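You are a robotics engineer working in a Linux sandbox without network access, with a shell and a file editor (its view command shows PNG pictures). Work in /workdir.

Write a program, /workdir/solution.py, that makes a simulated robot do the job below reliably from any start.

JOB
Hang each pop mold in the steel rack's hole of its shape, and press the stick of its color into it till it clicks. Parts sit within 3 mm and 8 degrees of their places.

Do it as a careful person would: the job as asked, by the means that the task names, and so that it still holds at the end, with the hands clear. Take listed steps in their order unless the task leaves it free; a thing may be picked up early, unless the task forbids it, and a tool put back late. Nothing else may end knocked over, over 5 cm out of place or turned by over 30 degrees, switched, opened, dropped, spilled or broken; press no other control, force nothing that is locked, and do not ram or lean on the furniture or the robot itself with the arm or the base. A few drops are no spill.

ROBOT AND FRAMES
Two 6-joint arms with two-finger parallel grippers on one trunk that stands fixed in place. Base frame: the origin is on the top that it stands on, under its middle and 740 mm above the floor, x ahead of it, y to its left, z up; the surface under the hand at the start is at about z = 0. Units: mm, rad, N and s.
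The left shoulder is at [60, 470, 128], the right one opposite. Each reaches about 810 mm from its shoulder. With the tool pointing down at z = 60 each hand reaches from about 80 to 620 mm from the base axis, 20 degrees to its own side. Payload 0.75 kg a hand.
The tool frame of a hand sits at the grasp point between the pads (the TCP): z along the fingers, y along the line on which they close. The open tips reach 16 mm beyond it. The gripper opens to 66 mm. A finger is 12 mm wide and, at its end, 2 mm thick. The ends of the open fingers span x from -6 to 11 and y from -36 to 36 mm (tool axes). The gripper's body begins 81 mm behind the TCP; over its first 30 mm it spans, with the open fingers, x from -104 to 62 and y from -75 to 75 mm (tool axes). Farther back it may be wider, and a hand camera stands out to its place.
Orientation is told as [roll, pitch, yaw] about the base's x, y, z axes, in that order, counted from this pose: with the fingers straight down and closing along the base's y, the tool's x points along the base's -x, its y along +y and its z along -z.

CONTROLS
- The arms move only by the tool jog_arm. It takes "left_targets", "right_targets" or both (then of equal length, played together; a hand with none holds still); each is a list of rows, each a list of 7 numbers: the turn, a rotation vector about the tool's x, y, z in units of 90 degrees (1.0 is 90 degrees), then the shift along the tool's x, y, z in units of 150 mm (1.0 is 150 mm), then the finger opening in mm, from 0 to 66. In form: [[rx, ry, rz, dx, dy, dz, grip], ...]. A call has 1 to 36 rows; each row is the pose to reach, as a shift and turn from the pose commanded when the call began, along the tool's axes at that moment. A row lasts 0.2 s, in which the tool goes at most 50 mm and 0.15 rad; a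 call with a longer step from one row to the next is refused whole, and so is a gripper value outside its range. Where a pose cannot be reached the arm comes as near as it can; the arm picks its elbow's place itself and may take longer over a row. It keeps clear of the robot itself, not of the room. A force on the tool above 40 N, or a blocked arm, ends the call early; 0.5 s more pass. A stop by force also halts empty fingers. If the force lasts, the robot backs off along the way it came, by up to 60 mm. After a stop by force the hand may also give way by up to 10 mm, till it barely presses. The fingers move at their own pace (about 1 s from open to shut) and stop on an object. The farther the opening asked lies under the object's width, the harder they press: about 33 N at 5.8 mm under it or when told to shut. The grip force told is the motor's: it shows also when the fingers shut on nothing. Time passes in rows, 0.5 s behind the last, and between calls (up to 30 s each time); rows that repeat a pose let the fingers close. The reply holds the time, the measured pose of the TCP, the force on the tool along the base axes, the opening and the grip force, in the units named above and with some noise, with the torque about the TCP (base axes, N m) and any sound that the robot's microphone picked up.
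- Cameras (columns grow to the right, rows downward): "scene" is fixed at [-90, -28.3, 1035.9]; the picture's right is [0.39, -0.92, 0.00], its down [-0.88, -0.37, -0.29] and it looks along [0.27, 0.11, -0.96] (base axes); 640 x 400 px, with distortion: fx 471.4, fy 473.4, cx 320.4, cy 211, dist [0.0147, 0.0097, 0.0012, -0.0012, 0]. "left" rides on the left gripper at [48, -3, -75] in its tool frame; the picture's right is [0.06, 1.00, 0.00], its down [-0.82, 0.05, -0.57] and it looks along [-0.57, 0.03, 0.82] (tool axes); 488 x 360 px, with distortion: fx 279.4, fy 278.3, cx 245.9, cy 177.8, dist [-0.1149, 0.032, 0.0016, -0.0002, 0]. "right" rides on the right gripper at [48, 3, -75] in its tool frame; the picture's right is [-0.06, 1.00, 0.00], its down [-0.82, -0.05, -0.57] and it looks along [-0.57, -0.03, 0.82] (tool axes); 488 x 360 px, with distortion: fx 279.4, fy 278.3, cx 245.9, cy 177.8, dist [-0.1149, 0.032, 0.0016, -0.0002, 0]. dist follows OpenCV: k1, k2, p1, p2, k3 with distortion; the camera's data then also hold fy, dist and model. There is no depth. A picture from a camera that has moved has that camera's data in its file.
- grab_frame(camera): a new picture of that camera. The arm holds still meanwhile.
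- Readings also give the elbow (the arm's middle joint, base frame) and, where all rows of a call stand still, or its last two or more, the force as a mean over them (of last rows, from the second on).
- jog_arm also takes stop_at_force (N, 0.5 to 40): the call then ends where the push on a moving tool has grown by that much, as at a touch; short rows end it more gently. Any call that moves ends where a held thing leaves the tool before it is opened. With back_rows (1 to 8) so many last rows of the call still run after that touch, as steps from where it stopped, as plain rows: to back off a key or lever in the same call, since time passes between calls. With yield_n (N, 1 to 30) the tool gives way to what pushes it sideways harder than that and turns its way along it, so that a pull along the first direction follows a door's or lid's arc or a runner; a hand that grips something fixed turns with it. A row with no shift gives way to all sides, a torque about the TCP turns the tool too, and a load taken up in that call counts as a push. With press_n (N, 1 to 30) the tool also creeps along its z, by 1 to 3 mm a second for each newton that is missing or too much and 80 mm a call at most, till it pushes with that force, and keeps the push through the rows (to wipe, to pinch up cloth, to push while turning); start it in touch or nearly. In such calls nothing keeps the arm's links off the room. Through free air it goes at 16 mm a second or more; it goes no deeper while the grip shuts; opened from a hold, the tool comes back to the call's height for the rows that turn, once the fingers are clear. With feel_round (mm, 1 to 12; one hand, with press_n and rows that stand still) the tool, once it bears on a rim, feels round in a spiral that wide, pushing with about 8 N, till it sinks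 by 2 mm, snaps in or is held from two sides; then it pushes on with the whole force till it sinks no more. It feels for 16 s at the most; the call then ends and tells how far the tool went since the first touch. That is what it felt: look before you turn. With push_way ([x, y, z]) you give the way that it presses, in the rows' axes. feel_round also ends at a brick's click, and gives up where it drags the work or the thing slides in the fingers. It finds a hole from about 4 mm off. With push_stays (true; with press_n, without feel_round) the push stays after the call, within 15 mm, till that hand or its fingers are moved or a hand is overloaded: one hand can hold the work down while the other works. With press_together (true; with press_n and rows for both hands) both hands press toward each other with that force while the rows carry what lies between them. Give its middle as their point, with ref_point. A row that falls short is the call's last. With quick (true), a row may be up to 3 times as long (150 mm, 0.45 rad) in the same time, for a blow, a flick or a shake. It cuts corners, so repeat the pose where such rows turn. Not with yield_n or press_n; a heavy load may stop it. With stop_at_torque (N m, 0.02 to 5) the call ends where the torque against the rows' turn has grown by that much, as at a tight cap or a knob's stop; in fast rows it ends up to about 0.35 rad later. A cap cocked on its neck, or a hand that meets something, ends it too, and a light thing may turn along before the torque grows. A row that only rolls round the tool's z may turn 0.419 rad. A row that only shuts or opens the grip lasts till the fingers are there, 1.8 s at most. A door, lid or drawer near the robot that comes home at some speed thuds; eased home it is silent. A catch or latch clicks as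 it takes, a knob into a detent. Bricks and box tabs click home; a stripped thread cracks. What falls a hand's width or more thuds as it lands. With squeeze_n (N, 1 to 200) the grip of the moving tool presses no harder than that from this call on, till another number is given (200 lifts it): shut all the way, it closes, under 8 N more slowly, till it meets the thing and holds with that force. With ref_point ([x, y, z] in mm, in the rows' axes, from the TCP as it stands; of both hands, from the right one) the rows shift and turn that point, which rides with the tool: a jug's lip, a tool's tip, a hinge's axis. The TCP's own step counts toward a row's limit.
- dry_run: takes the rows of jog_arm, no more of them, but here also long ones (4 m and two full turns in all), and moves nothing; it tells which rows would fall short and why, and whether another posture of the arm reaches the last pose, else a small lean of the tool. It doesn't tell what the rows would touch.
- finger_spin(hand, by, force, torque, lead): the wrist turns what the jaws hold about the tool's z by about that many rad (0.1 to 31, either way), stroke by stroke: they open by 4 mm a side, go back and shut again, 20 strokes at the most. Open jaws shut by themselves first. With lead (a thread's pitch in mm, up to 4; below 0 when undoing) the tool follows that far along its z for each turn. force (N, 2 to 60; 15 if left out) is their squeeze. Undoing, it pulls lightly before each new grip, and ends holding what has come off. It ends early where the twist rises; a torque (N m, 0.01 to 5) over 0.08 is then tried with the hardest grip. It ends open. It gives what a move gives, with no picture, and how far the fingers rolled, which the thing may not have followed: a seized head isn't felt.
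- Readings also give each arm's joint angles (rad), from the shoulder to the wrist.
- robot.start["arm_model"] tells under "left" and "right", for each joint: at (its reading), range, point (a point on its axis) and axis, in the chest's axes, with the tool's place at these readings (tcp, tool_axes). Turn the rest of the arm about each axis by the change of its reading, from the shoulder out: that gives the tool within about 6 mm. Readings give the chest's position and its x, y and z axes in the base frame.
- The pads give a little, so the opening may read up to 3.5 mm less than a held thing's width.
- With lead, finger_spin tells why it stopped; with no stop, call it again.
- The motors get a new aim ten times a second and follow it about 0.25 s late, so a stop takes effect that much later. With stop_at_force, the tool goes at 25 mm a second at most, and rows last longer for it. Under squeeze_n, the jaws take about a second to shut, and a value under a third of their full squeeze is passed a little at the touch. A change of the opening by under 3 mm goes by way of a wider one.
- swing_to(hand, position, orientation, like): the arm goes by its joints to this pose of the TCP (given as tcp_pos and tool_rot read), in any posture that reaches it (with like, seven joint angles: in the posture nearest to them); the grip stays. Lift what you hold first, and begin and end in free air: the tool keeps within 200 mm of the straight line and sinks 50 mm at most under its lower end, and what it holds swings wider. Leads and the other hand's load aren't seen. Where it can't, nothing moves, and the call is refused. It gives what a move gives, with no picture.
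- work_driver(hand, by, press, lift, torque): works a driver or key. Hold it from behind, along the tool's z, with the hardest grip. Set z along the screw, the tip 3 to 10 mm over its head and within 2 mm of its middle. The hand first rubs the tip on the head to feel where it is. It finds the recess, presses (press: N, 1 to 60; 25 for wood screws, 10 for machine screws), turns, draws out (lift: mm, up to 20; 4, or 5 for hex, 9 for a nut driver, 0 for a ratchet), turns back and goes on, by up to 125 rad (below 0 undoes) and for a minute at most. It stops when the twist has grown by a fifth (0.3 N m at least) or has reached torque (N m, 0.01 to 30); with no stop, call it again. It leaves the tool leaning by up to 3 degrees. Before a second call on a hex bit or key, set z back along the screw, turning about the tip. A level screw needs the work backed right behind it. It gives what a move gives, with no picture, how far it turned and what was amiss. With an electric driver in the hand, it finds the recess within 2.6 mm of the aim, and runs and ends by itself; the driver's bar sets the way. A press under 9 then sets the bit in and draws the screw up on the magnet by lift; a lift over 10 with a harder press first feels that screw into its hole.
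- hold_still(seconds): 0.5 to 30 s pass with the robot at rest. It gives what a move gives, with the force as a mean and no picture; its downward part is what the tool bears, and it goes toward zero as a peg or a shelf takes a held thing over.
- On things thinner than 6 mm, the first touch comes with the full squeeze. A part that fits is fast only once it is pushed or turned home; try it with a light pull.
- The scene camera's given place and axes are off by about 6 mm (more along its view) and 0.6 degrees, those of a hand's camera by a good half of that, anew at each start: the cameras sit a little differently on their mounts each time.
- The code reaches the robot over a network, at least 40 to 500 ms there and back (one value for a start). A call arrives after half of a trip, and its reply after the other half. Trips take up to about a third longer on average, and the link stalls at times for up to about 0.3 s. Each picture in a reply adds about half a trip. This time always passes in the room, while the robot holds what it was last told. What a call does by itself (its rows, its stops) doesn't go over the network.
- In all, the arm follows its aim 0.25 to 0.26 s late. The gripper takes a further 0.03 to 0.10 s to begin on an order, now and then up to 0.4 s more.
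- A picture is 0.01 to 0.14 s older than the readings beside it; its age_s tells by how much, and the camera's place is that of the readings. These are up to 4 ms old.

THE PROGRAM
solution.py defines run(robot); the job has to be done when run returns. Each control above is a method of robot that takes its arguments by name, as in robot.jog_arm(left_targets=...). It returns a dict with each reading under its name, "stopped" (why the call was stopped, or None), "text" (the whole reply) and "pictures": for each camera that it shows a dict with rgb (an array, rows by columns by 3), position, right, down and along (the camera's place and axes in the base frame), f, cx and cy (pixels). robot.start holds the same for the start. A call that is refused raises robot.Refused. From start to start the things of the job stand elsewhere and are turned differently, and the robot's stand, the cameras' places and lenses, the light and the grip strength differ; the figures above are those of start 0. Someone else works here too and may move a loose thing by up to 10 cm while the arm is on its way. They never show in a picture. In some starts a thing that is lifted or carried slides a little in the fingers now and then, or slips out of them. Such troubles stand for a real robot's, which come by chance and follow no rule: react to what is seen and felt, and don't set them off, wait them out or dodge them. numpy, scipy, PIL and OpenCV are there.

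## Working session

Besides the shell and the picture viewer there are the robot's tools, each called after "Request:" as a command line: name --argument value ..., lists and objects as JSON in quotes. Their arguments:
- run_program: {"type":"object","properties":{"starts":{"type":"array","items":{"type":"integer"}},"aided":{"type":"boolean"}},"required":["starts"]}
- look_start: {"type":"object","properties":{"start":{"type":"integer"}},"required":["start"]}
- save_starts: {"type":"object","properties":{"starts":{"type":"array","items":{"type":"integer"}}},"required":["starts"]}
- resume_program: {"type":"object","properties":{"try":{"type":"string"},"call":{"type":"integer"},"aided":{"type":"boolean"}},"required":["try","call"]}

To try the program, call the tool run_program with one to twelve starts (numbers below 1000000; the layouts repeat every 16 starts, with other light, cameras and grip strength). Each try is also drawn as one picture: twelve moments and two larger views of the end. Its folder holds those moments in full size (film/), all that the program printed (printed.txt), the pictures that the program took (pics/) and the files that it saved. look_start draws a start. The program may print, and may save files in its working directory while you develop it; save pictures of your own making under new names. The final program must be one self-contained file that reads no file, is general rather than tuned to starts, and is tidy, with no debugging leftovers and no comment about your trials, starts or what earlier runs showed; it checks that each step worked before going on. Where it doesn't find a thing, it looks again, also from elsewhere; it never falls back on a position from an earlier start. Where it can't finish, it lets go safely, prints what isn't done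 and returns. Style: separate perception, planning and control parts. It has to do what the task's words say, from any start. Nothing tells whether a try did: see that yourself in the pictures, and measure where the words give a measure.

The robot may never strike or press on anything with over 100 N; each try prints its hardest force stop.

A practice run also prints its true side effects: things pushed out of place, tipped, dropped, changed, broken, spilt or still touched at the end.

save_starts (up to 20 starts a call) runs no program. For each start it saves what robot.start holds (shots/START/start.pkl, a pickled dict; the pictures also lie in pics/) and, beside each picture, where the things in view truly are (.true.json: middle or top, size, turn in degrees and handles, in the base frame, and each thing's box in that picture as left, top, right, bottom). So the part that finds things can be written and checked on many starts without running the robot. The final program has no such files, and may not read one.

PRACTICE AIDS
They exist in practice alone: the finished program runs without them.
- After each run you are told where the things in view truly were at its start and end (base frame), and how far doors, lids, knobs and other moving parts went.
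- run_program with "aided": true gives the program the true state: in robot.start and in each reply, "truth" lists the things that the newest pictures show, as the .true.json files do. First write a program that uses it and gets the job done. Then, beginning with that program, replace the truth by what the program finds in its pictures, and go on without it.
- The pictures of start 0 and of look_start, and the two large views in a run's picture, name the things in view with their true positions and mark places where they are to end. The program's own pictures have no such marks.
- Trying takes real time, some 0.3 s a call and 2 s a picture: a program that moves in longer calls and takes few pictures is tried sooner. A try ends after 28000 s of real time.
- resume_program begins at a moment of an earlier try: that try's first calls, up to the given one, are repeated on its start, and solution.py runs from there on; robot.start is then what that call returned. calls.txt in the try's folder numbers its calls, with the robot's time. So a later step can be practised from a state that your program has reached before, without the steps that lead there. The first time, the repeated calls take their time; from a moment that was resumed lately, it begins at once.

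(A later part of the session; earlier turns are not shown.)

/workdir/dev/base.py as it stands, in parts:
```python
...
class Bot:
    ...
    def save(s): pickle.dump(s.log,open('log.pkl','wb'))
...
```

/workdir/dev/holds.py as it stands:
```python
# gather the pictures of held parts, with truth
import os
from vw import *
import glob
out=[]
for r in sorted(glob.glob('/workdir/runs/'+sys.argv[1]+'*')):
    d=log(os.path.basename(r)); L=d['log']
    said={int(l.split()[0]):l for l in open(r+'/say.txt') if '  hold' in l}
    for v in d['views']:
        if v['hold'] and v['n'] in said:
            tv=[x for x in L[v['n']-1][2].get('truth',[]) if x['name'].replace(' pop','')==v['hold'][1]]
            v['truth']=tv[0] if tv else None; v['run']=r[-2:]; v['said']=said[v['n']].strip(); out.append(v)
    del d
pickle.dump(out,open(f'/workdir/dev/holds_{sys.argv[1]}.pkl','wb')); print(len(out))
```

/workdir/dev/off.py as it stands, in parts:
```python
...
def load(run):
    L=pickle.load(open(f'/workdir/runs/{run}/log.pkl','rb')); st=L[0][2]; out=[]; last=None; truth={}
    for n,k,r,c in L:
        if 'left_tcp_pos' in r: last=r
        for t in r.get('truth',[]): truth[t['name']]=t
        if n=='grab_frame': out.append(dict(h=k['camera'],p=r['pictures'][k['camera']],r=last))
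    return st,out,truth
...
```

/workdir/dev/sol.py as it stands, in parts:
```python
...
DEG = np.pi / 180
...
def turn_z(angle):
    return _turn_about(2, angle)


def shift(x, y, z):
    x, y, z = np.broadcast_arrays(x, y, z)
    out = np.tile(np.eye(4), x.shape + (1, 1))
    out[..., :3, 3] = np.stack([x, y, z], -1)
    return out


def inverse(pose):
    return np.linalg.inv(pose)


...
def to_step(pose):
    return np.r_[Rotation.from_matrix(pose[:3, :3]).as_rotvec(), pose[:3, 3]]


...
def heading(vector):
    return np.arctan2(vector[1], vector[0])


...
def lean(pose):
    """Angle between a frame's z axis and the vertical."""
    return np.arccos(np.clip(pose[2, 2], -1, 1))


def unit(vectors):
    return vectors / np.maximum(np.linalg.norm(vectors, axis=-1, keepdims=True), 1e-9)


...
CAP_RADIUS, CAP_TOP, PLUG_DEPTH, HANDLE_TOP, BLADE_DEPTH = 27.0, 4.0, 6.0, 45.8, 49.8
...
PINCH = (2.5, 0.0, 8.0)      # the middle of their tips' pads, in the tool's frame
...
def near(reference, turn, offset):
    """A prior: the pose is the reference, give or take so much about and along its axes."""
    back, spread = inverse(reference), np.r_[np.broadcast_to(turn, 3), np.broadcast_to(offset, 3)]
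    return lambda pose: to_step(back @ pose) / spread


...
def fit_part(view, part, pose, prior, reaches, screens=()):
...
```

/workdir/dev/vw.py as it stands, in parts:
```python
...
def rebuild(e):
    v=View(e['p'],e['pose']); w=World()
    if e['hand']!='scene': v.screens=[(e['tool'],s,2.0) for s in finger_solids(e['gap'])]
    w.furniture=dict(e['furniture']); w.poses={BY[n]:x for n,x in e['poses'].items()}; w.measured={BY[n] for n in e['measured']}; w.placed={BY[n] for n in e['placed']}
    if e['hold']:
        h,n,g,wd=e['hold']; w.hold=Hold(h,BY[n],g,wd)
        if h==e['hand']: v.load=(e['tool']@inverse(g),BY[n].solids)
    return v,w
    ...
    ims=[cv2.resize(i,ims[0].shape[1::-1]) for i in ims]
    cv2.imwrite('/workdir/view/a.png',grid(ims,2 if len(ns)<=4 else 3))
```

Request:
run_program --starts '[1008,1001,1002,1003,1004,1005]' --aided true

```text
start 1008: the program ran to its end; ended at 1262 s after 674 calls; force stops 0; side effects: none; picture: runs/019_start1008/film.png
truly, at the start (base frame, mm): steel mold rack middle [196.0, 82.0, 36.0], turned 65.0 degrees; red pop mold middle [129.0, 325.0, 41.0], turned -3.0 degrees; yellow pop mold middle [392.0, 152.0, 41.0], turned 145.0 degrees; green pop mold middle [395.0, 310.0, 41.0], turned -98.0 degrees; purple pop mold middle [228.0, 348.0, 41.0], turned -18.0 degrees; orange pop mold middle [228.0, 449.0, 41.0], turned -73.0 degrees; red pop stick middle [283.0, 20.0, 27.0], turned -70.0 degrees; yellow pop stick middle [16.0, -225.0, 27.0], turned -41.0 degrees; green pop stick middle [424.0, -165.0, 27.0], turned -8.0 degrees; purple pop stick middle [140.0, -215.0, 27.0], turned -55.0 degrees; orange pop stick middle [356.0, -143.0, 27.0], turned -137.0 degrees; ice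 pop leaflet middle [549.0, 76.0, 133.0], turned -88.0 degrees; drying block middle [245.0, -255.0, 26.0], turned -90.0 degrees
truly, at the end (base frame, mm): steel mold rack middle [196.0, 82.0, 36.0], turned 65.0 degrees; red pop mold middle [169.0, 23.0, 49.0], turned -29.0 degrees; yellow pop mold middle [250.0, 197.0, 49.0], turned 154.0 degrees; green pop mold middle [224.0, 140.0, 49.0], turned -115.0 degrees; purple pop mold middle [142.0, -33.0, 49.0], turned -55.0 degrees; orange pop mold middle [196.0, 81.0, 49.0], turned -115.0 degrees; red pop stick middle [169.0, 23.0, 88.0], turned 64.0 degrees; yellow pop stick middle [250.0, 197.0, 88.0], turned -110.0 degrees; green pop stick middle [224.0, 140.0, 88.0], turned 65.0 degrees; purple pop stick middle [142.0, -33.0, 88.0], turned 65.0 degrees; orange pop stick middle [196.0, 81.0, 88.0], turned 64.0 degrees; drying block middle [245.0, -255.0, 26.0], turned -90.0 degrees

start 1001: the program ran to its end; ended at 1342 s after 794 calls; force stops 0; side effects: none; picture: runs/019_start1001/film.png
truly, at the start (base frame, mm): steel mold rack middle [239.0, -45.0, 36.0], turned 11.0 degrees; red pop mold middle [25.0, 290.0, 41.0], turned 102.0 degrees; yellow pop mold middle [31.0, 213.0, 41.0], turned -101.0 degrees; green pop mold middle [443.0, 240.0, 41.0], turned 154.0 degrees; purple pop mold middle [288.0, 302.0, 41.0], turned -54.0 degrees; orange pop mold middle [394.0, 108.0, 41.0], turned -60.0 degrees; red pop stick middle [151.0, -213.0, 56.0], turned 41.0 degrees; yellow pop stick middle [392.0, -317.0, 27.0], turned -6.0 degrees; green pop stick middle [203.0, -404.0, 23.0], turned -34.0 degrees; purple pop stick middle [114.0, -254.0, 27.0], turned -92.0 degrees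; orange pop stick middle [487.0, -177.0, 27.0], turned 92.0 degrees; drying block middle [219.0, -241.0, 26.0], turned -90.0 degrees; ice pop leaflet middle [641.0, -85.0, 133.0], turned -86.0 degrees
truly, at the end (base frame, mm): steel mold rack middle [239.0, -44.0, 36.0], turned 11.0 degrees; red pop mold middle [176.0, -56.0, 49.0], turned -113.0 degrees; yellow pop mold middle [365.0, -20.0, 49.0], turned 101.0 degrees; green pop mold middle [301.0, -33.0, 49.0], turned -169.0 degrees; purple pop mold middle [114.0, -67.0, 49.0], turned -110.0 degrees; orange pop mold middle [239.0, -44.0, 49.0], turned -50.0 degrees; red pop stick middle [176.0, -56.0, 88.0], turned 8.0 degrees; yellow pop stick middle [365.0, -20.0, 88.0], turned 40.0 degrees; green pop stick middle [301.0, -33.0, 88.0], turned 5.0 degrees; purple pop stick middle [114.0, -67.0, 88.0], turned 14.0 degrees; orange pop stick middle [239.0, -44.0, 88.0], turned -162.0 degrees; drying block middle [219.0, -241.0, 26.0], turned -90.0 degrees

start 1002: the program ran to its end; ended at 1468 s after 670 calls; force stops 0; side effects: none; picture: runs/019_start1002/film.png
truly, at the start (base frame, mm): steel mold rack middle [337.0, -18.0, 36.0], turned -93.0 degrees; red pop mold middle [211.0, -97.0, 41.0], turned -33.0 degrees; yellow pop mold middle [308.0, 208.0, 41.0], turned 63.0 degrees; green pop mold middle [223.0, 57.0, 41.0], turned -141.0 degrees; purple pop mold middle [272.0, 314.0, 41.0], turned -4.0 degrees; orange pop mold middle [448.0, 214.0, 41.0], turned 134.0 degrees; red pop stick middle [112.0, -201.0, 27.0], turned -19.0 degrees; yellow pop stick middle [403.0, -329.0, 23.0], turned -41.0 degrees; green pop stick middle [277.0, -239.0, 57.0], turned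 -90.0 degrees; purple pop stick middle [389.0, -441.0, 27.0], turned -58.0 degrees; orange pop stick middle [27.0, -233.0, 27.0], turned -48.0 degrees; drying block middle [245.0, -305.0, 26.0], turned -90.0 degrees; ice pop leaflet middle [538.0, -77.0, 133.0], turned -95.0 degrees
truly, at the end (base frame, mm): steel mold rack middle [337.0, -18.0, 36.0], turned -93.0 degrees; red pop mold middle [340.0, 45.0, 49.0], turned 70.0 degrees; yellow pop mold middle [330.0, -145.0, 49.0], turned -3.0 degrees; green pop mold middle [334.0, -82.0, 49.0], turned -92.0 degrees; purple pop mold middle [345.0, 109.0, 49.0], turned 27.0 degrees; orange pop mold middle [338.0, -18.0, 49.0], turned 88.0 degrees; red pop stick middle [340.0, 45.0, 88.0], turned 82.0 degrees; yellow pop stick middle [330.0, -145.0, 88.0], turned -88.0 degrees; green pop stick middle [334.0, -82.0, 88.0], turned -96.0 degrees; purple pop stick middle [345.0, 109.0, 88.0], turned 81.0 degrees; orange pop stick middle [338.0, -18.0, 88.0], turned -95.0 degrees; drying block middle [245.0, -305.0, 26.0], turned -90.0 degrees

start 1003: the program ran to its end; ended at 1388 s after 738 calls; force stops 0; side effects: none; picture: runs/019_start1003/film.png
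truly, at the start (base frame, mm): steel mold rack middle [240.0, -87.0, 36.0], turned -86.0 degrees; red pop mold middle [98.0, 238.0, 41.0], turned 64.0 degrees; yellow pop mold middle [119.0, 27.0, 41.0], turned 91.0 degrees; green pop mold middle [293.0, 144.0, 41.0], turned -53.0 degrees; purple pop mold middle [186.0, 280.0, 41.0], turned 81.0 degrees; orange pop mold middle [531.0, 140.0, 41.0], turned -157.0 degrees; red pop stick middle [151.0, -262.0, 27.0], turned -160.0 degrees; yellow pop stick middle [330.0, -157.0, 27.0], turned -36.0 degrees; green pop stick middle [439.0, -419.0, 27.0], turned 9.0 degrees; purple pop stick middle [150.0, -63.0, 27.0], turned -59.0 degrees; orange pop stick middle [376.0, -244.0, 27.0], turned -9.0 degrees; drying block middle [245.0, -405.0, 26.0], turned -90.0 degrees; pop bag carton middle [670.0, 390.0, 85.0], turned -97.0 degrees; ice pop leaflet middle [563.0, -212.0, 133.0], turned -92.0 degrees
truly, at the end (base frame, mm): steel mold rack middle [240.0, -88.0, 36.0], turned -86.0 degrees; red pop mold middle [236.0, -24.0, 49.0], turned -166.0 degrees; yellow pop mold middle [248.0, -215.0, 49.0], turned 95.0 degrees; green pop mold middle [244.0, -151.0, 49.0], turned -86.0 degrees; orange pop mold middle [239.0, -88.0, 49.0], turned -26.0 degrees; red pop stick middle [236.0, -24.0, 88.0], turned 96.0 degrees; yellow pop stick middle [248.0, -215.0, 88.0], turned 95.0 degrees; green pop stick middle [244.0, -151.0, 88.0], turned -86.0 degrees; purple pop stick middle [233.0, 41.0, 88.0], turned 92.0 degrees; orange pop stick middle [239.0, -88.0, 88.0], turned -87.0 degrees; drying block middle [245.0, -405.0, 26.0], turned -90.0 degrees; ice pop leaflet middle [563.0, -212.0, 133.0], turned -92.0 degrees

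start 1004: the program ran to its end; ended at 1264 s after 611 calls; force stops 0; side effects: none; picture: runs/019_start1004/film.png
truly, at the start (base frame, mm): steel mold rack middle [291.0, 55.0, 36.0], turned 179.0 degrees; red pop mold middle [176.0, 307.0, 41.0], turned -46.0 degrees; yellow pop mold middle [263.0, 173.0, 41.0], turned 47.0 degrees; green pop mold middle [306.0, 471.0, 41.0], turned 125.0 degrees; purple pop mold middle [317.0, 256.0, 41.0], turned -93.0 degrees; orange pop mold middle [208.0, 382.0, 21.0], turned -96.0 degrees; red pop stick middle [65.0, -273.0, 56.0], turned -25.0 degrees; yellow pop stick middle [343.0, -147.0, 27.0], turned 42.0 degrees; green pop stick middle [44.0, -121.0, 27.0], turned -57.0 degrees; purple pop stick middle [386.0, -271.0, 27.0], turned 76.0 degrees; orange pop stick middle [373.0, -202.0, 27.0], turned -55.0 degrees; ice pop leaflet middle [617.0, 89.0, 133.0], turned -81.0 degrees; drying block middle [136.0, -254.0, 26.0], turned -101.0 degrees
truly, at the end (base frame, mm): steel mold rack middle [291.0, 56.0, 36.0], turned 179.0 degrees; red pop mold middle [355.0, 55.0, 49.0], turned 40.0 degrees; purple pop mold middle [419.0, 52.0, 49.0], turned -61.0 degrees; orange pop mold middle [291.0, 56.0, 49.0], turned -121.0 degrees; red pop stick middle [355.0, 55.0, 88.0], turned -2.0 degrees; yellow pop stick middle [164.0, 58.0, 88.0], turned 153.0 degrees; green pop stick middle [227.0, 58.0, 88.0], turned 179.0 degrees; purple pop stick middle [419.0, 52.0, 88.0], turned 179.0 degrees; orange pop stick middle [291.0, 56.0, 88.0], turned 0.0 degrees; drying block middle [136.0, -254.0, 26.0], turned -101.0 degrees

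start 1005: the program ran to its end; ended at 1384 s after 798 calls; force stops 0; side effects: none; picture: runs/019_start1005/film.png
truly, at the start (base frame, mm): steel mold rack middle [235.0, 100.0, 36.0], turned -90.0 degrees; red pop mold middle [414.0, 365.0, 41.0], turned 69.0 degrees; yellow pop mold middle [135.0, 294.0, 41.0], turned -173.0 degrees; green pop mold middle [37.0, 96.0, 41.0], turned -176.0 degrees; purple pop mold middle [420.0, 253.0, 41.0], turned -21.0 degrees; orange pop mold middle [192.0, 405.0, 41.0], turned 127.0 degrees; red pop stick middle [159.0, -139.0, 27.0], turned -157.0 degrees; yellow pop stick middle [240.0, -360.0, 27.0], turned 170.0 degrees; green pop stick middle [52.0, -96.0, 27.0], turned 31.0 degrees; purple pop stick middle [327.0, -81.0, 27.0], turned 81.0 degrees; orange pop stick middle [324.0, 0.0, 27.0], turned 133.0 degrees; drying block middle [245.0, -205.0, 26.0], turned -90.0 degrees; ice pop leaflet middle [594.0, 162.0, 133.0], turned -98.0 degrees
truly, at the end (base frame, mm): steel mold rack middle [235.0, 100.0, 36.0], turned -90.0 degrees; red pop mold middle [235.0, 163.0, 49.0], turned 20.0 degrees; yellow pop mold middle [235.0, -27.0, 49.0], turned 0.0 degrees; green pop mold middle [235.0, 36.0, 49.0], turned 90.0 degrees; purple pop mold middle [235.0, 228.0, 49.0], turned -87.0 degrees; orange pop mold middle [235.0, 99.0, 49.0], turned 90.0 degrees; red pop stick middle [235.0, 163.0, 88.0], turned 91.0 degrees; yellow pop stick middle [235.0, -27.0, 88.0], turned 66.0 degrees; green pop stick middle [235.0, 36.0, 88.0], turned 93.0 degrees; purple pop stick middle [235.0, 228.0, 88.0], turned 90.0 degrees; orange pop stick middle [235.0, 99.0, 88.0], turned -92.0 degrees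; drying block middle [245.0, -205.0, 26.0], turned -90.0 degrees
```

```bash
cd /workdir/dev; python3 holds.py 019; for r in ../runs/019*; do echo $r; grep -E "INJ|found .* stick|pick .* stick|gripped (2[0-9]|1[0-9])|hold (2[0-9]|1[0-9])|SETBACK" $r/say.txt | grep -A7 INJ | grep -v "^--" | sed -e 's/ slant/ sl/' | cut -c1-90 | awk '{$1="";printf "%s |", $0} /INJ/{}END{print ""}' | sed -e 's/ INJ/\nINJ/g' | sed -E 's/\[[^]]*\] ([0-9]+)/\1/g' | cut -c1-330; done
```

```text
206
../runs/019_start1001

INJ roll 13.85 | found purple stick left 63 | pick purple stick right sl 43 tilt 20 21.6 to 0 True | gripped 22.1 | hold 22.1 [-0.1 -0.6 -0.2 0.7 0.2 -0.4] | hold 22.0 [-0.3 0.4 -1.3 0.1 0.2 -0.5] | found red stick right 4 | pick red stick right sl 4 tilt 0 12.6 to 0 True |
INJ roll 21.25 | found orange stick right 64 | pick orange stick right sl 44 tilt 20 21.6 to 0 True | gripped 22.1 | hold 22.1 [-1.3 -0.7 -0.8 0.9 0.1 -0.1] | hold 22.1 [ 0.2 -0.3 0. 0.1 0. -0.1] | found green stick right 63 | pick green stick right sl 33 tilt 96 21.6 to 63 False |
INJ roll -13.69 | found green stick left 63 | pick green stick left sl 43 tilt 20 21.6 to 0 True | gripped 21.9 | hold 21.9 [ 1. -1.1 1.6 0.1 0. 0.3] | hold 21.9 [ 0.2 1. 0.1 -0.4 0. 0.3] | found yellow stick right 118 | pick yellow stick right sl 22 tilt 96 21.6 to 63 False |
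INJ roll 8.67 | found yellow stick right 64 | pick yellow stick right sl 44 tilt 20 21.6 to 0 True | gripped 22.1 | hold 22.1 [-1. -0.3 -0.6 -0.2 0.1 0.5] | hold 22.1 [-0.3 -0.2 -0.7 0.1 0. -0.1] |
INJ roll 29.29 | found yellow stick right 65 | pick yellow stick right sl 20 tilt 45 21.6 to 0 True | gripped 23.7 | hold 23.7 [ 0.5 -0.7 1.4 -0.2 0.2 -1. ] | hold 23.7 [ 0.8 -0.1 0.6 -0.1 0.1 0.2] |
../runs/019_start1002

INJ roll -10.83 | found purple stick left 63 | pick purple stick left sl 43 tilt 20 21.6 to 0 True | SETBACK purple stick Setback('the purple stick is not where it was') | not found purple stick [116.6 107.2 22.9] | found purple stick left 117 | pick purple stick left sl 21 tilt 96 21.6 to 63 False | gripped 20.8 |
INJ roll -15.42 | found red stick left 63 | pick red stick left sl 43 tilt 20 21.6 to 0 True | gripped 22.2 | hold 22.2 [ 2. -0.1 1.5 -1.2 0.1 0.8] | hold 22.1 [ 0.7 -1.3 1.9 0.5 0. -0.5] | found orange stick right 117 | pick orange stick right sl 21 tilt 96 21.6 to 63 False |
INJ roll -18.09 | found orange stick right 64 | pick orange stick right sl 44 tilt 20 21.6 to 0 True | gripped 21.9 | hold 21.9 [ 1. -1.6 2.4 -0.2 0.2 -0.3] | hold 21.8 [ 0.5 -1.5 1. 0.7 -0.1 -0.8] | found green stick right 0 | pick green stick right sl 0 tilt 0 12.6 to 0 True |
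INJ roll 20.45 | found yellow stick right 64 | pick yellow stick right sl 44 tilt 20 21.6 to 0 True | gripped 22.1 | hold 21.8 [-1.5 -1.2 -1.6 -0.3 0. 1. ] | hold 21.9 [ 0. 1.5 -0.1 -0.6 0. 0.5] |
../runs/019_start1003

INJ roll -12.83 | found purple stick left 63 | pick purple stick left sl 43 tilt 20 21.6 to 0 True | gripped 21.6 | hold 21.6 [-1.2 -3. 5.6 -1. -0.5 -0.2] | hold 21.5 [-0.1 2.5 -0.7 -0.9 -0.4 -1.1] | found red stick right 117 | pick red stick right sl 21 tilt 96 21.6 to 63 False |
INJ roll -8.92 | found red stick left 63 | pick red stick left sl 43 tilt 20 21.6 to 0 True | gripped 22.3 | hold 22.3 [ 0.7 -0.7 2.5 0.7 -0.4 -0.7] | hold 22.2 [ 0.1 -0.8 0.4 0.4 -0. -0.3] | found orange stick right 117 | pick orange stick right sl 21 tilt 96 21.6 to 63 False |
INJ roll -15.67 | found orange stick right 63 | pick orange stick right sl 43 tilt 20 21.6 to 0 True | gripped 21.2 | hold 21.2 [ 0.6 -1. 0.6 0.5 0.1 0.7] | hold 20.9 [-0.1 -0.2 -0. 0.1 -0. -0.1] | found green stick right 117 | pick green stick right sl 21 tilt 96 21.6 to 63 False |
../runs/019_start1004

INJ roll -8.41 | found green stick right 63 | pick green stick right sl 43 tilt 20 21.6 to 0 True | gripped 21.1 | hold 21.1 [ 0.6 -1.2 1.1 1.5 0.1 -0.5] | hold 21.1 [ 0.1 0. 0.4 0.1 -0. -0. ] | found yellow stick right 117 | pick yellow stick right sl 21 tilt 96 21.6 to 63 False |
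INJ roll -23.32 | found yellow stick right 65 | pick yellow stick right sl 45 tilt 20 21.6 to 0 True | gripped 23.6 | hold 23.6 [ 1.8 -0.7 1.6 0.1 0.3 0.1] | hold 23.6 [ 0.2 1. 0.4 -0.5 0. -0.1] |
../runs/019_start1005

INJ roll 28.09 | found purple stick right 65 | pick purple stick left sl 45 tilt 20 21.6 to 0 True | gripped 23.5 | hold 23.5 [ 8.6 0.5 -27.4 0.8 1.1 0.4] | hold 23.5 [-0.7 -0.6 1.6 0.5 -0.3 -0.1] | found red stick right 117 | pick red stick right sl 1 tilt 116 11.8 to 116 False |
INJ roll 22.65 | found red stick right 64 | pick red stick left sl 44 tilt 20 21.6 to 0 True | gripped 21.1 | hold 21.1 [ 2. -1.4 -0.6 1.9 0.3 2.6] | hold 21.0 [-0.3 -0.2 0.7 0.3 -0.1 -0.2] | found orange stick right 118 | pick orange stick left sl 2 tilt 116 11.8 to 116 False |
INJ roll 16.96 | found green stick right 64 | pick green stick left sl 44 tilt 20 21.6 to 0 True | gripped 21.1 | hold 21.1 [-0.8 -2. 0.4 0.8 -0.4 2. ] | hold 21.1 [-1.4 1.7 3.1 -0.7 -0.5 -0.8] | found yellow stick right 116 | pick yellow stick right sl 0 tilt 116 11.8 to 116 False |
INJ roll -24.61 | found yellow stick right 65 | pick yellow stick right sl 45 tilt 20 21.6 to 0 True | gripped 24.0 | hold 24.0 [ 1.4 -0.6 1. 0.1 0.2 -0.2] | hold 24.0 [ 0.3 -0.3 1.1 0.1 -0. -0.2] |
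../runs/019_start1008

INJ roll -12.66 | found orange stick left 63 | pick orange stick left sl 43 tilt 20 21.6 to 0 True | gripped 21.7 | hold 21.7 [ 1.6 -2.8 0.4 0.5 0.4 -0.5] | hold 21.6 [-2. 0.9 4.3 -0.5 -0.3 0.8] | found green stick right 112 | pick green stick right sl 12 tilt 100 2.8 to 68 False |
INJ roll 18.24 | found yellow stick right 64 | pick yellow stick left sl 44 tilt 20 21.6 to 0 True | gripped 21.6 | hold 21.6 [-0.9 0. -0.2 -0.5 -0.2 0.4] | hold 21.6 [ 0.3 -0.1 0. 0.1 -0.2 -0.6] |
```

```bash
cd /workdir/dev; cat vw.py; cat > ro6.py <<'EOF'
from vw import *
import sol
H=[e for e in pickle.load(open('holds_019.pkl','rb')) if 'stick' in e['hold'][1] and lean(e['hold'][2])>133*DEG and e['truth'] and e['truth']['tilt']<8 and e['hold'][3]>20]
ims=[]
for e in H:
    tool=e['tool']; rel=(e['truth']['yaw']-heading(tool[:3,1])/DEG+45)%90-45
    v,w=rebuild(e); x=tool@inverse(w.hold.grasp)
    eye=unit((inverse(x)@v.pose)[:3,3]-(0,0,HANDLE_TOP))
    print(e['run'],e['n'],e['hold'][1][:3],'gap',e['gap'],'true',round(rel),'eye',np.round(eye,2))
    if abs(rel)>9 and len(ims)<6:
        im=np.ascontiguousarray(e['p']['rgb'][100:360,90:400]); cv2.putText(im,f"{round(rel)} {e['gap']}",(5,20),0,0.6,(255,255,255),2); ims.append(im)
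while len(ims)<6: ims.append(ims[0]*0)
Image.fromarray(cv2.resize(np.vstack([np.hstack(ims[:3]),np.hstack(ims[3:])]),None,fx=1.6,fy=1.6,interpolation=cv2.INTER_CUBIC)).save('/workdir/view/a.png')
EOF
python3 ro6.py
```

```text
# offline: rebuild logged views and worlds
from off import *
BY={p.name:p for p in PARTS}
def log(run): return pickle.load(open(f'/workdir/runs/{run}/log.pkl','rb'))
def rebuild(e):
    v=View(e['p'],e['pose']); w=World()
    if e['hand']!='scene': v.screens=[(e['tool'],s,2.0) for s in finger_solids(e['gap'])]
    w.furniture=dict(e['furniture']); w.poses={BY[n]:x for n,x in e['poses'].items()}; w.measured={BY[n] for n in e['measured']}; w.placed={BY[n] for n in e['placed']}
    if e['hold']:
        h,n,g,wd=e['hold']; w.hold=Hold(h,BY[n],g,wd)
        if h==e['hand']: v.load=(e['tool']@inverse(g),BY[n].solids)
    return v,w
def draw(im,v,part,pose,s,c=(255,255,255)):
    e=part_edges(v,part,pose,2.0); px=v.project(e.points,pose); dots(im,px[v.inside(px)],s,c,0)
def picture(e,s=1.3,known=True):
    v,w=rebuild(e); im=show(v,s)
    if known:
        for p,x in w.poses.items():
            if carry(inverse(v.pose),x[None,:3,3])[0,2]>30: draw(im,v,p,x,s)
        if v.load: draw(im,v,w.hold.part,v.load[0],s,(0,255,255))
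    cv2.putText(im,f"{e['n']} {e['hand']}",(4,16),0,0.55,(0,0,255),2); return im
if __name__=='__main__':
    d=log(sys.argv[1]); V={e['n']:e for e in d['views']}; ns=[int(a) for a in sys.argv[2:]]
    ims=[picture(V[min(V,key=lambda k:abs(k-n))],1.3 if len(ns)<=4 else 0.87) for n in ns]
    ims=[cv2.resize(i,ims[0].shape[1::-1]) for i in ims]
    cv2.imwrite('/workdir/view/a.png',grid(ims,2 if len(ns)<=4 else 3))
01 319 pur gap 22.0 true 8 eye [0.04 0.89 0.46]
01 462 ora gap 22.1 true 9 eye [0.07 0.88 0.46]
01 559 gre gap 21.9 true -8 eye [-0.05  0.86  0.51]
01 762 yel gap 23.7 true 28 eye [0.01 1.   0.01]
02 374 pur gap 22.4 true -8 eye [-0.02  0.85  0.52]
02 448 red gap 22.1 true -8 eye [-0.04  0.87  0.5 ]
02 523 ora gap 21.8 true -7 eye [ 0.03 -0.86  0.51]
02 637 yel gap 21.9 true 8 eye [0.06 0.86 0.51]
03 389 pur gap 21.5 true -8 eye [-0.01  0.21  0.98]
03 461 red gap 22.2 true -8 eye [ 0.01 -0.89  0.46]
03 534 ora gap 20.9 true -3 eye [0.02 0.86 0.51]
03 612 gre gap 20.9 true -1 eye [0.02 0.86 0.51]
04 342 red gap 21.0 true -4 eye [0.07 0.93 0.36]
04 348 red gap 20.9 true -4 eye [0.04 0.91 0.42]
04 418 ora gap 21.1 true 3 eye [0.08 0.84 0.53]
04 496 gre gap 21.1 true -3 eye [0.05 0.85 0.53]
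04 572 yel gap 23.6 true -28 eye [0.02 0.86 0.51]
05 333 pur gap 23.5 true 26 eye [-0.07 -0.25  0.97]
05 438 red gap 21.0 true 1 eye [-0.12  0.17  0.98]
05 550 ora gap 20.8 true 0 eye [ 0.06 -0.86  0.5 ]
05 659 gre gap 21.1 true -2 eye [-0.07  0.17  0.98]
05 766 yel gap 24.0 true -27 eye [-0.   -0.89  0.45]
08 275 pur gap 20.9 true 0 eye [0.05 0.88 0.46]
08 382 red gap 20.9 true -1 eye [-0.09  0.84  0.53]
08 463 ora gap 21.6 true -6 eye [ 0.14 -0.12  0.98]
08 641 yel gap 21.6 true 6 eye [-0.07  0.19  0.98]Traceback (most recent call last):
  File "/workdir/dev/ro6.py", line 13, in <module>
    Image.fromarray(cv2.resize(np.vstack([np.hstack(ims[:3]),np.hstack(ims[3:])]),None,fx=1.6,fy=1.6,interpolation=cv2.INTER_CUBIC)).save('/workdir/view/a.png')
    ^^^^^
NameError: name 'Image' is not defined
```

View /workdir/view/a.png

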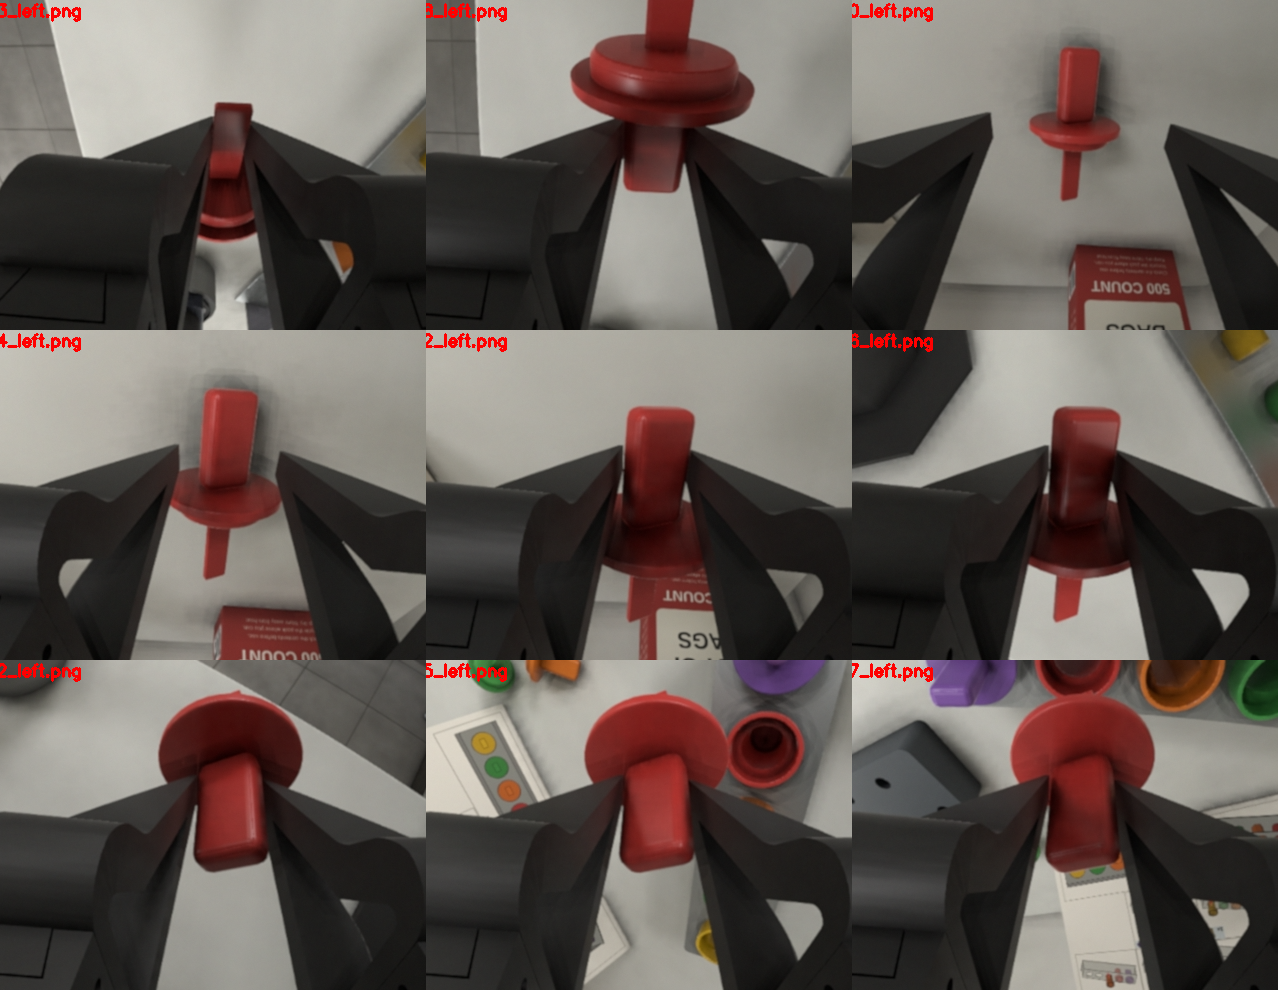

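```bash
cd /workdir/dev; sed -i 's/^Image.fromarray(\(.*\)).save(\(.*\))$/cv2.imwrite(\2, (\1)[...,::-1])/' ro6.py; python3 ro6.py >/dev/null; grep -n "def fit_edges" -A62 ../src/c_perception.py; grep -n "^def near" -A12 ../src/*.py
```

```text
173:def fit_edges(view, model, pose, prior, reaches, mask=None, bleed=0.0):
174-    """Move a pose till the model's edges lie on the picture's.
175-
176-    model(pose) gives the edges in sight; prior(pose) gives misfits in standard deviations;
177-    bleed is by how many pixels a bright background eats into an outline.
178-    """
179-    nudges = [to_pose(step) for step in np.diag([1e-4] * 3 + [1e-2] * 3)]
180-    sizes = np.array([1e-4] * 3 + [1e-2] * 3)
181-    fit = Fit(pose)
182-    for reach in reaches:
183-        edges = model(pose)
184-        if len(edges) < 8:
185-            return Fit(pose)
186-        found, normals, weights = nearest_edges(view, edges, pose, reach, mask)
187-        found = found + bleed * normals * edges.outline[:, None]
188-
189-        def misfit(trial):
190-            return np.r_[((view.project(edges.points, trial) - found) * normals).sum(1), prior(trial)]
191-
192-        count = len(edges)
193-        for tolerance in (0.5 * reach, 0.3 * reach, 0.25 * reach):
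194-            error = misfit(pose)
195-            slopes = (np.array([misfit(pose @ nudge) for nudge in nudges]) - error).T / sizes
196-            trust = np.ones(len(error))
197-            trust[:count] = weights / (1 + (error[:count] / tolerance) ** 2) / (0.45 * reach) ** 2
198-            normal = slopes.T @ (slopes * trust[:, None]) + np.diag([1.0] * 3 + [1e-4] * 3)
199-            pose = pose @ to_pose(-np.linalg.solve(normal, slopes.T @ (trust * error)))
200-        support = (np.minimum(1.5 * weights, 1) * np.exp(-0.5 * (misfit(pose)[:count] / 0.8) ** 2)).sum()
201-        fit = Fit(pose, support, count, slopes[:count].T @ (slopes[:count] * trust[:count, None]))
202-    return fit
203-
204-
205-def near(reference, turn, offset):
206-    """A prior: the pose is the reference, give or take so much about and along its axes."""
207-    back, spread = inverse(reference), np.r_[np.broadcast_to(turn, 3), np.broadcast_to(offset, 3)]
208-    return lambda pose: to_step(back @ pose) / spread
209-
210-
211-def scattered(pose):
212-    """A pose, and six more a little to its sides."""
213-    return [pose] + [moved(pose, offset) for offset in ring(ellipse(7, corners=6), 0)]
214-
215-
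216-def level_at(z, give, slant=0.0, tilt=DEG):
217-    """A prior: the origin is at that height and z leans by that much, anywhere and any way round."""
218-    def misfit(pose):
219-        leaning = [lean(pose) - slant] if slant > 0.2 else pose[:2, 2]
220-        return np.r_[(pose[2, 3] - z) / give, np.array(leaning) / tilt]
221-    return misfit
222-
223-
224-def search_level(view, edges, z, middle, span, headings, scales=(1.0,), keep=6):
225-    """Best poses of a flat, level model at height z within span of a middle, by its edges alone."""
226-    cell = max(1.5, np.linalg.norm(np.r_[middle, z] - view.pose[:3, 3]) / view.focal[0])
227-    half = int(np.linalg.norm(edges.points, axis=1).max() * max(scales) / cell) + 3
228-    xs, ys = (m + cell * np.arange(-int(s / cell) - half, int(s / cell) + half + 1) for m, s in zip(middle, span))
229-    grid = np.stack(np.broadcast_arrays(xs[None], ys[:, None], float(z)), -1)
230-    seen = view.unscreened(grid.reshape(-1, 3), np.eye(4)).reshape(grid.shape[:2])
231-    flat = sample(view.grey, view.project(grid))
232-    gx, gy = cv2.Sobel(flat, -1, 1, 0) / 8, cv2.Sobel(flat, -1, 0, 1) / 8
233-    doubled = np.dstack([gx * gx - gy * gy, 2 * gx * gy]) * (seen / (gx * gx + gy * gy + 0.01 ** 2))[..., None]
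234-    doubled = cv2.GaussianBlur(doubled.astype(np.float32), (0, 0), 1.0)
235-    rows, columns = doubled.shape[0] - 2 * half, doubled.shape[1] - 2 * half
../src/c_perception.py:148:def nearest_edges(view, edges, pose, reach, mask):
../src/c_perception.py-149-    """For each edge point: the edge that the picture has near it, its normal and a weight."""
../src/c_perception.py-150-    pixels, normals = edges.in_picture(view, pose)
../src/c_perception.py-151-    steps = np.arange(-reach - 2, reach + 2.01, 0.5)
../src/c_perception.py-152-    line = pixels[:, None] + steps[:, None] * normals[:, None]
../src/c_perception.py-153-    beside = 1.1 * np.stack([-normals[:, 1], normals[:, 0]], -1)[:, None]
../src/c_perception.py-154-    profile = sum(sample(view.rgb, line + k * beside) for k in (-1, 0, 1)) / 3
../src/c_perception.py-155-    slope = np.linalg.norm(profile[:, 2:] - profile[:, :-2], axis=2) / np.sqrt(3)
../src/c_perception.py-156-    level = profile.mean(2)[:, 1:-1] + 0.06
../src/c_perception.py-157-    steps = steps[4:-4]
../src/c_perception.py-158-    before, here, after = slope[:, 2:-4], slope[:, 3:-3], slope[:, 4:-2]
../src/c_perception.py-159-    contrast = here / level[:, 3:-3]
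../src/c_perception.py-160-    strength = contrast / (contrast + 0.02) * (contrast > 0.006) * ((here >= before) & (here > after))
--
../src/c_perception.py:205:def near(reference, turn, offset):
../src/c_perception.py-206-    """A prior: the pose is the reference, give or take so much about and along its axes."""
../src/c_perception.py-207-    back, spread = inverse(reference), np.r_[np.broadcast_to(turn, 3), np.broadcast_to(offset, 3)]
../src/c_perception.py-208-    return lambda pose: to_step(back @ pose) / spread
../src/c_perception.py-209-
../src/c_perception.py-210-
../src/c_perception.py-211-def scattered(pose):
../src/c_perception.py-212-    """A pose, and six more a little to its sides."""
../src/c_perception.py-213-    return [pose] + [moved(pose, offset) for offset in ring(ellipse(7, corners=6), 0)]
../src/c_perception.py-214-
../src/c_perception.py-215-
../src/c_perception.py-216-def level_at(z, give, slant=0.0, tilt=DEG):
../src/c_perception.py-217-    """A prior: the origin is at that height and z leans by that much, anywhere and any way round."""
```

View /workdir/view/a.png

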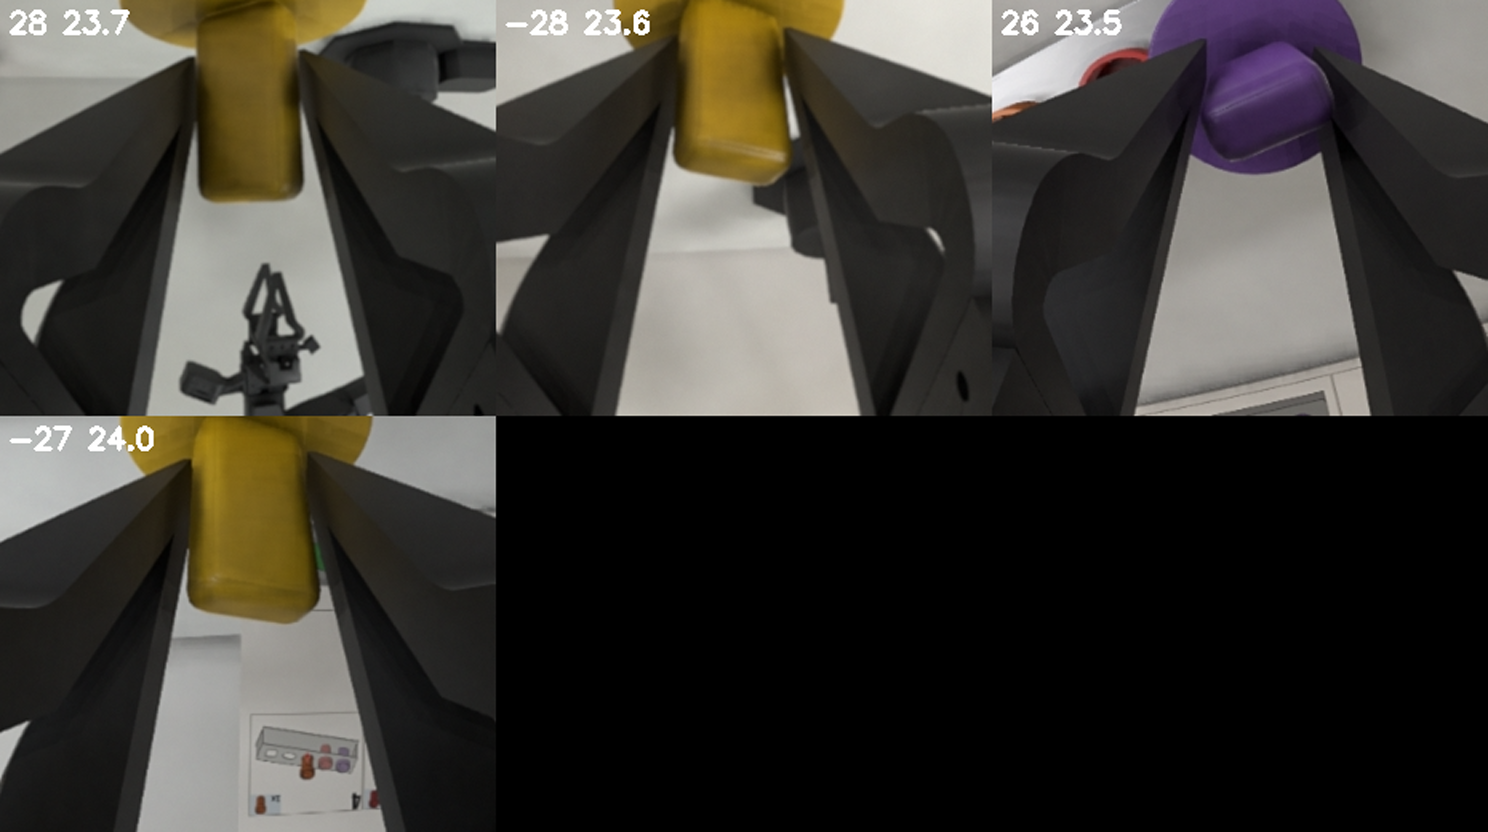

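```bash
cd /workdir/dev; cat > ro7.py <<'EOF'
from vw import *
import sol
R=(-45,-27,-9,0,9,27,45)
for b in ('011','014','015','016','019'):
  for e in pickle.load(open(f'holds_{b}.pkl','rb')):
    if 'stick' in e['hold'][1] and lean(e['hold'][2])>133*DEG and e['truth'] and e['truth']['tilt']<8 and e['hold'][3]>20:
        tool=e['tool']; rel=(e['truth']['yaw']-heading(tool[:3,1])/DEG+90)%180-90
        if e['gap']<21.4 and abs(rel)<5: continue
        v,w=rebuild(e); v.load=None; hold=w.hold; pinch=tool@shift(*PINCH)
        g=hold.grasp; x=tool@inverse(g)
        cur=(heading(x[:3,0])-heading(tool[:3,1])+np.pi/2)%np.pi-np.pi/2
        x=x@turn_z(-cur)
        out=[]
        for r in R:
            s=x@turn_z(r*DEG); carrier=inverse(s)@pinch
            loose=near(s@carrier,(2*DEG,3*DEG,2*DEG),(2,0.7,2))
            f=fit_part(v,hold.part,s,lambda p:np.r_[loose(p@carrier),to_step(inverse(s)@p)[2]/(0.3*DEG)],(4,3,2,2))
            out.append(f.support*f.quality)
        out=np.array(out); eye=unit((inverse(x)@v.pose)[:3,3]-(0,0,HANDLE_TOP))
        print(b,e['run'],e['n'],e['hold'][1][:3],'gap',e['gap'],'true %3d'%round(rel),'eye %.2f'%eye[2],'best %3d'%R[out.argmax()],np.round(out/out.max(),2),round(out.max()))
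EOF
python3 ro7.py
```

```text
011 18 462 ora gap 21.9 true   7 eye 0.50 best   9 [0.58 0.7  0.76 0.94 1.   0.74 0.76] 37
011 22 499 ora gap 22.3 true   9 eye 0.78 best   9 [0.56 0.58 0.64 0.75 1.   0.66 0.58] 49
011 22 505 ora gap 22.2 true   9 eye 0.80 best   9 [0.51 0.52 0.56 0.69 1.   0.61 0.52] 29
011 26 408 red gap 22.4 true  -8 eye 0.51 best  -9 [0.69 0.76 1.   0.97 0.84 0.76 0.68] 37
011 31 560 ora gap 22.2 true -10 eye 0.52 best  -9 [0.81 0.73 1.   0.9  0.73 0.75 0.62] 36
014 25 391 red gap 22.4 true -45 eye 0.80 best -45 [1.   0.68 0.68 0.6  0.57 0.51 0.5 ] 47
014 25 396 red gap 22.4 true -45 eye 0.77 best -45 [1.   0.57 0.63 0.58 0.51 0.41 0.44] 27
014 30 637 gre gap 22.3 true  10 eye 0.54 best   9 [0.56 0.61 0.53 0.69 1.   0.58 0.65] 43
014 38 521 ora gap 22.2 true   9 eye 0.79 best   9 [0.6  0.63 0.63 0.79 1.   0.67 0.66] 47
014 38 527 ora gap 22.2 true  10 eye 0.80 best   9 [0.5  0.55 0.65 0.72 1.   0.7  0.62] 25
015 40 299 pur gap 22.3 true -47 eye 0.98 best -45 [1.   0.8  0.77 0.84 0.88 0.94 0.89] 52
015 44 530 gre gap 21.4 true   5 eye 0.49 best   0 [0.68 0.67 0.75 1.   0.93 0.65 0.73] 39
015 54 493 ora gap 22.5 true   9 eye 0.76 best   9 [0.53 0.61 0.72 0.76 1.   0.71 0.59] 46
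015 54 498 ora gap 22.2 true   8 eye 0.79 best   9 [0.4  0.48 0.47 0.59 1.   0.56 0.46] 25
015 57 578 gre gap 21.4 true  -3 eye 0.48 best   0 [0.67 0.69 0.9  1.   0.76 0.7  0.61] 52
016 54 539 ora gap 22.1 true   8 eye 0.76 best   9 [0.56 0.57 0.75 0.78 1.   0.73 0.57] 44
016 54 544 ora gap 22.1 true   8 eye 0.79 best   9 [0.48 0.54 0.62 0.63 1.   0.63 0.5 ] 22
016 58 650 yel gap 22.3 true   9 eye 0.51 best   0 [0.73 0.67 0.78 1.   1.   0.65 0.71] 26
019 01 319 pur gap 22.0 true   8 eye 0.46 best   0 [0.72 0.84 0.9  1.   0.96 0.85 0.8 ] 34
019 01 462 ora gap 22.1 true   9 eye 0.46 best   0 [0.68 0.73 0.85 1.   0.97 0.75 0.67] 47
019 01 559 gre gap 21.9 true  -8 eye 0.51 best  -9 [0.71 0.76 1.   0.93 0.95 0.85 0.81] 30
019 01 762 yel gap 23.7 true  28 eye 0.01 best  -9 [0.82 0.91 1.   0.95 0.9  0.97 0.6 ] 84
019 02 374 pur gap 22.4 true  -8 eye 0.52 best  -9 [0.57 0.6  1.   0.73 0.57 0.51 0.46] 31
019 02 448 red gap 22.1 true  -8 eye 0.50 best   0 [0.78 0.71 0.99 1.   0.8  0.61 0.6 ] 33
019 02 523 ora gap 21.8 true  -7 eye 0.51 best  -9 [0.7  0.71 1.   0.83 0.66 0.64 0.62] 34
019 02 637 yel gap 21.9 true   8 eye 0.51 best   0 [0.72 0.65 0.77 1.   1.   0.6  0.74] 26
019 03 389 pur gap 21.5 true  -8 eye 0.98 best   0 [0.83 0.86 0.97 1.   0.6  0.57 0.58] 29
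019 03 461 red gap 22.2 true  -8 eye 0.46 best  -9 [0.62 0.62 1.   0.97 0.72 0.6  0.57] 49
019 04 572 yel gap 23.6 true -28 eye 0.51 best  -9 [0.81 1.   1.   0.85 0.78 0.79 0.57] 33
019 05 333 pur gap 23.5 true  26 eye 0.97 best  27 [0.61 0.7  0.63 0.68 0.76 1.   0.69] 51
019 05 766 yel gap 24.0 true -27 eye 0.45 best -27 [0.82 1.   0.95 0.84 0.7  0.7  0.53] 41
019 08 463 ora gap 21.6 true  -6 eye 0.98 best -45 [1.   0.63 0.76 0.86 0.63 0.86 0.68] 47
019 08 641 yel gap 21.6 true   6 eye 0.98 best   0 [0.49 0.48 0.64 1.   0.75 0.78 0.64] 54
```

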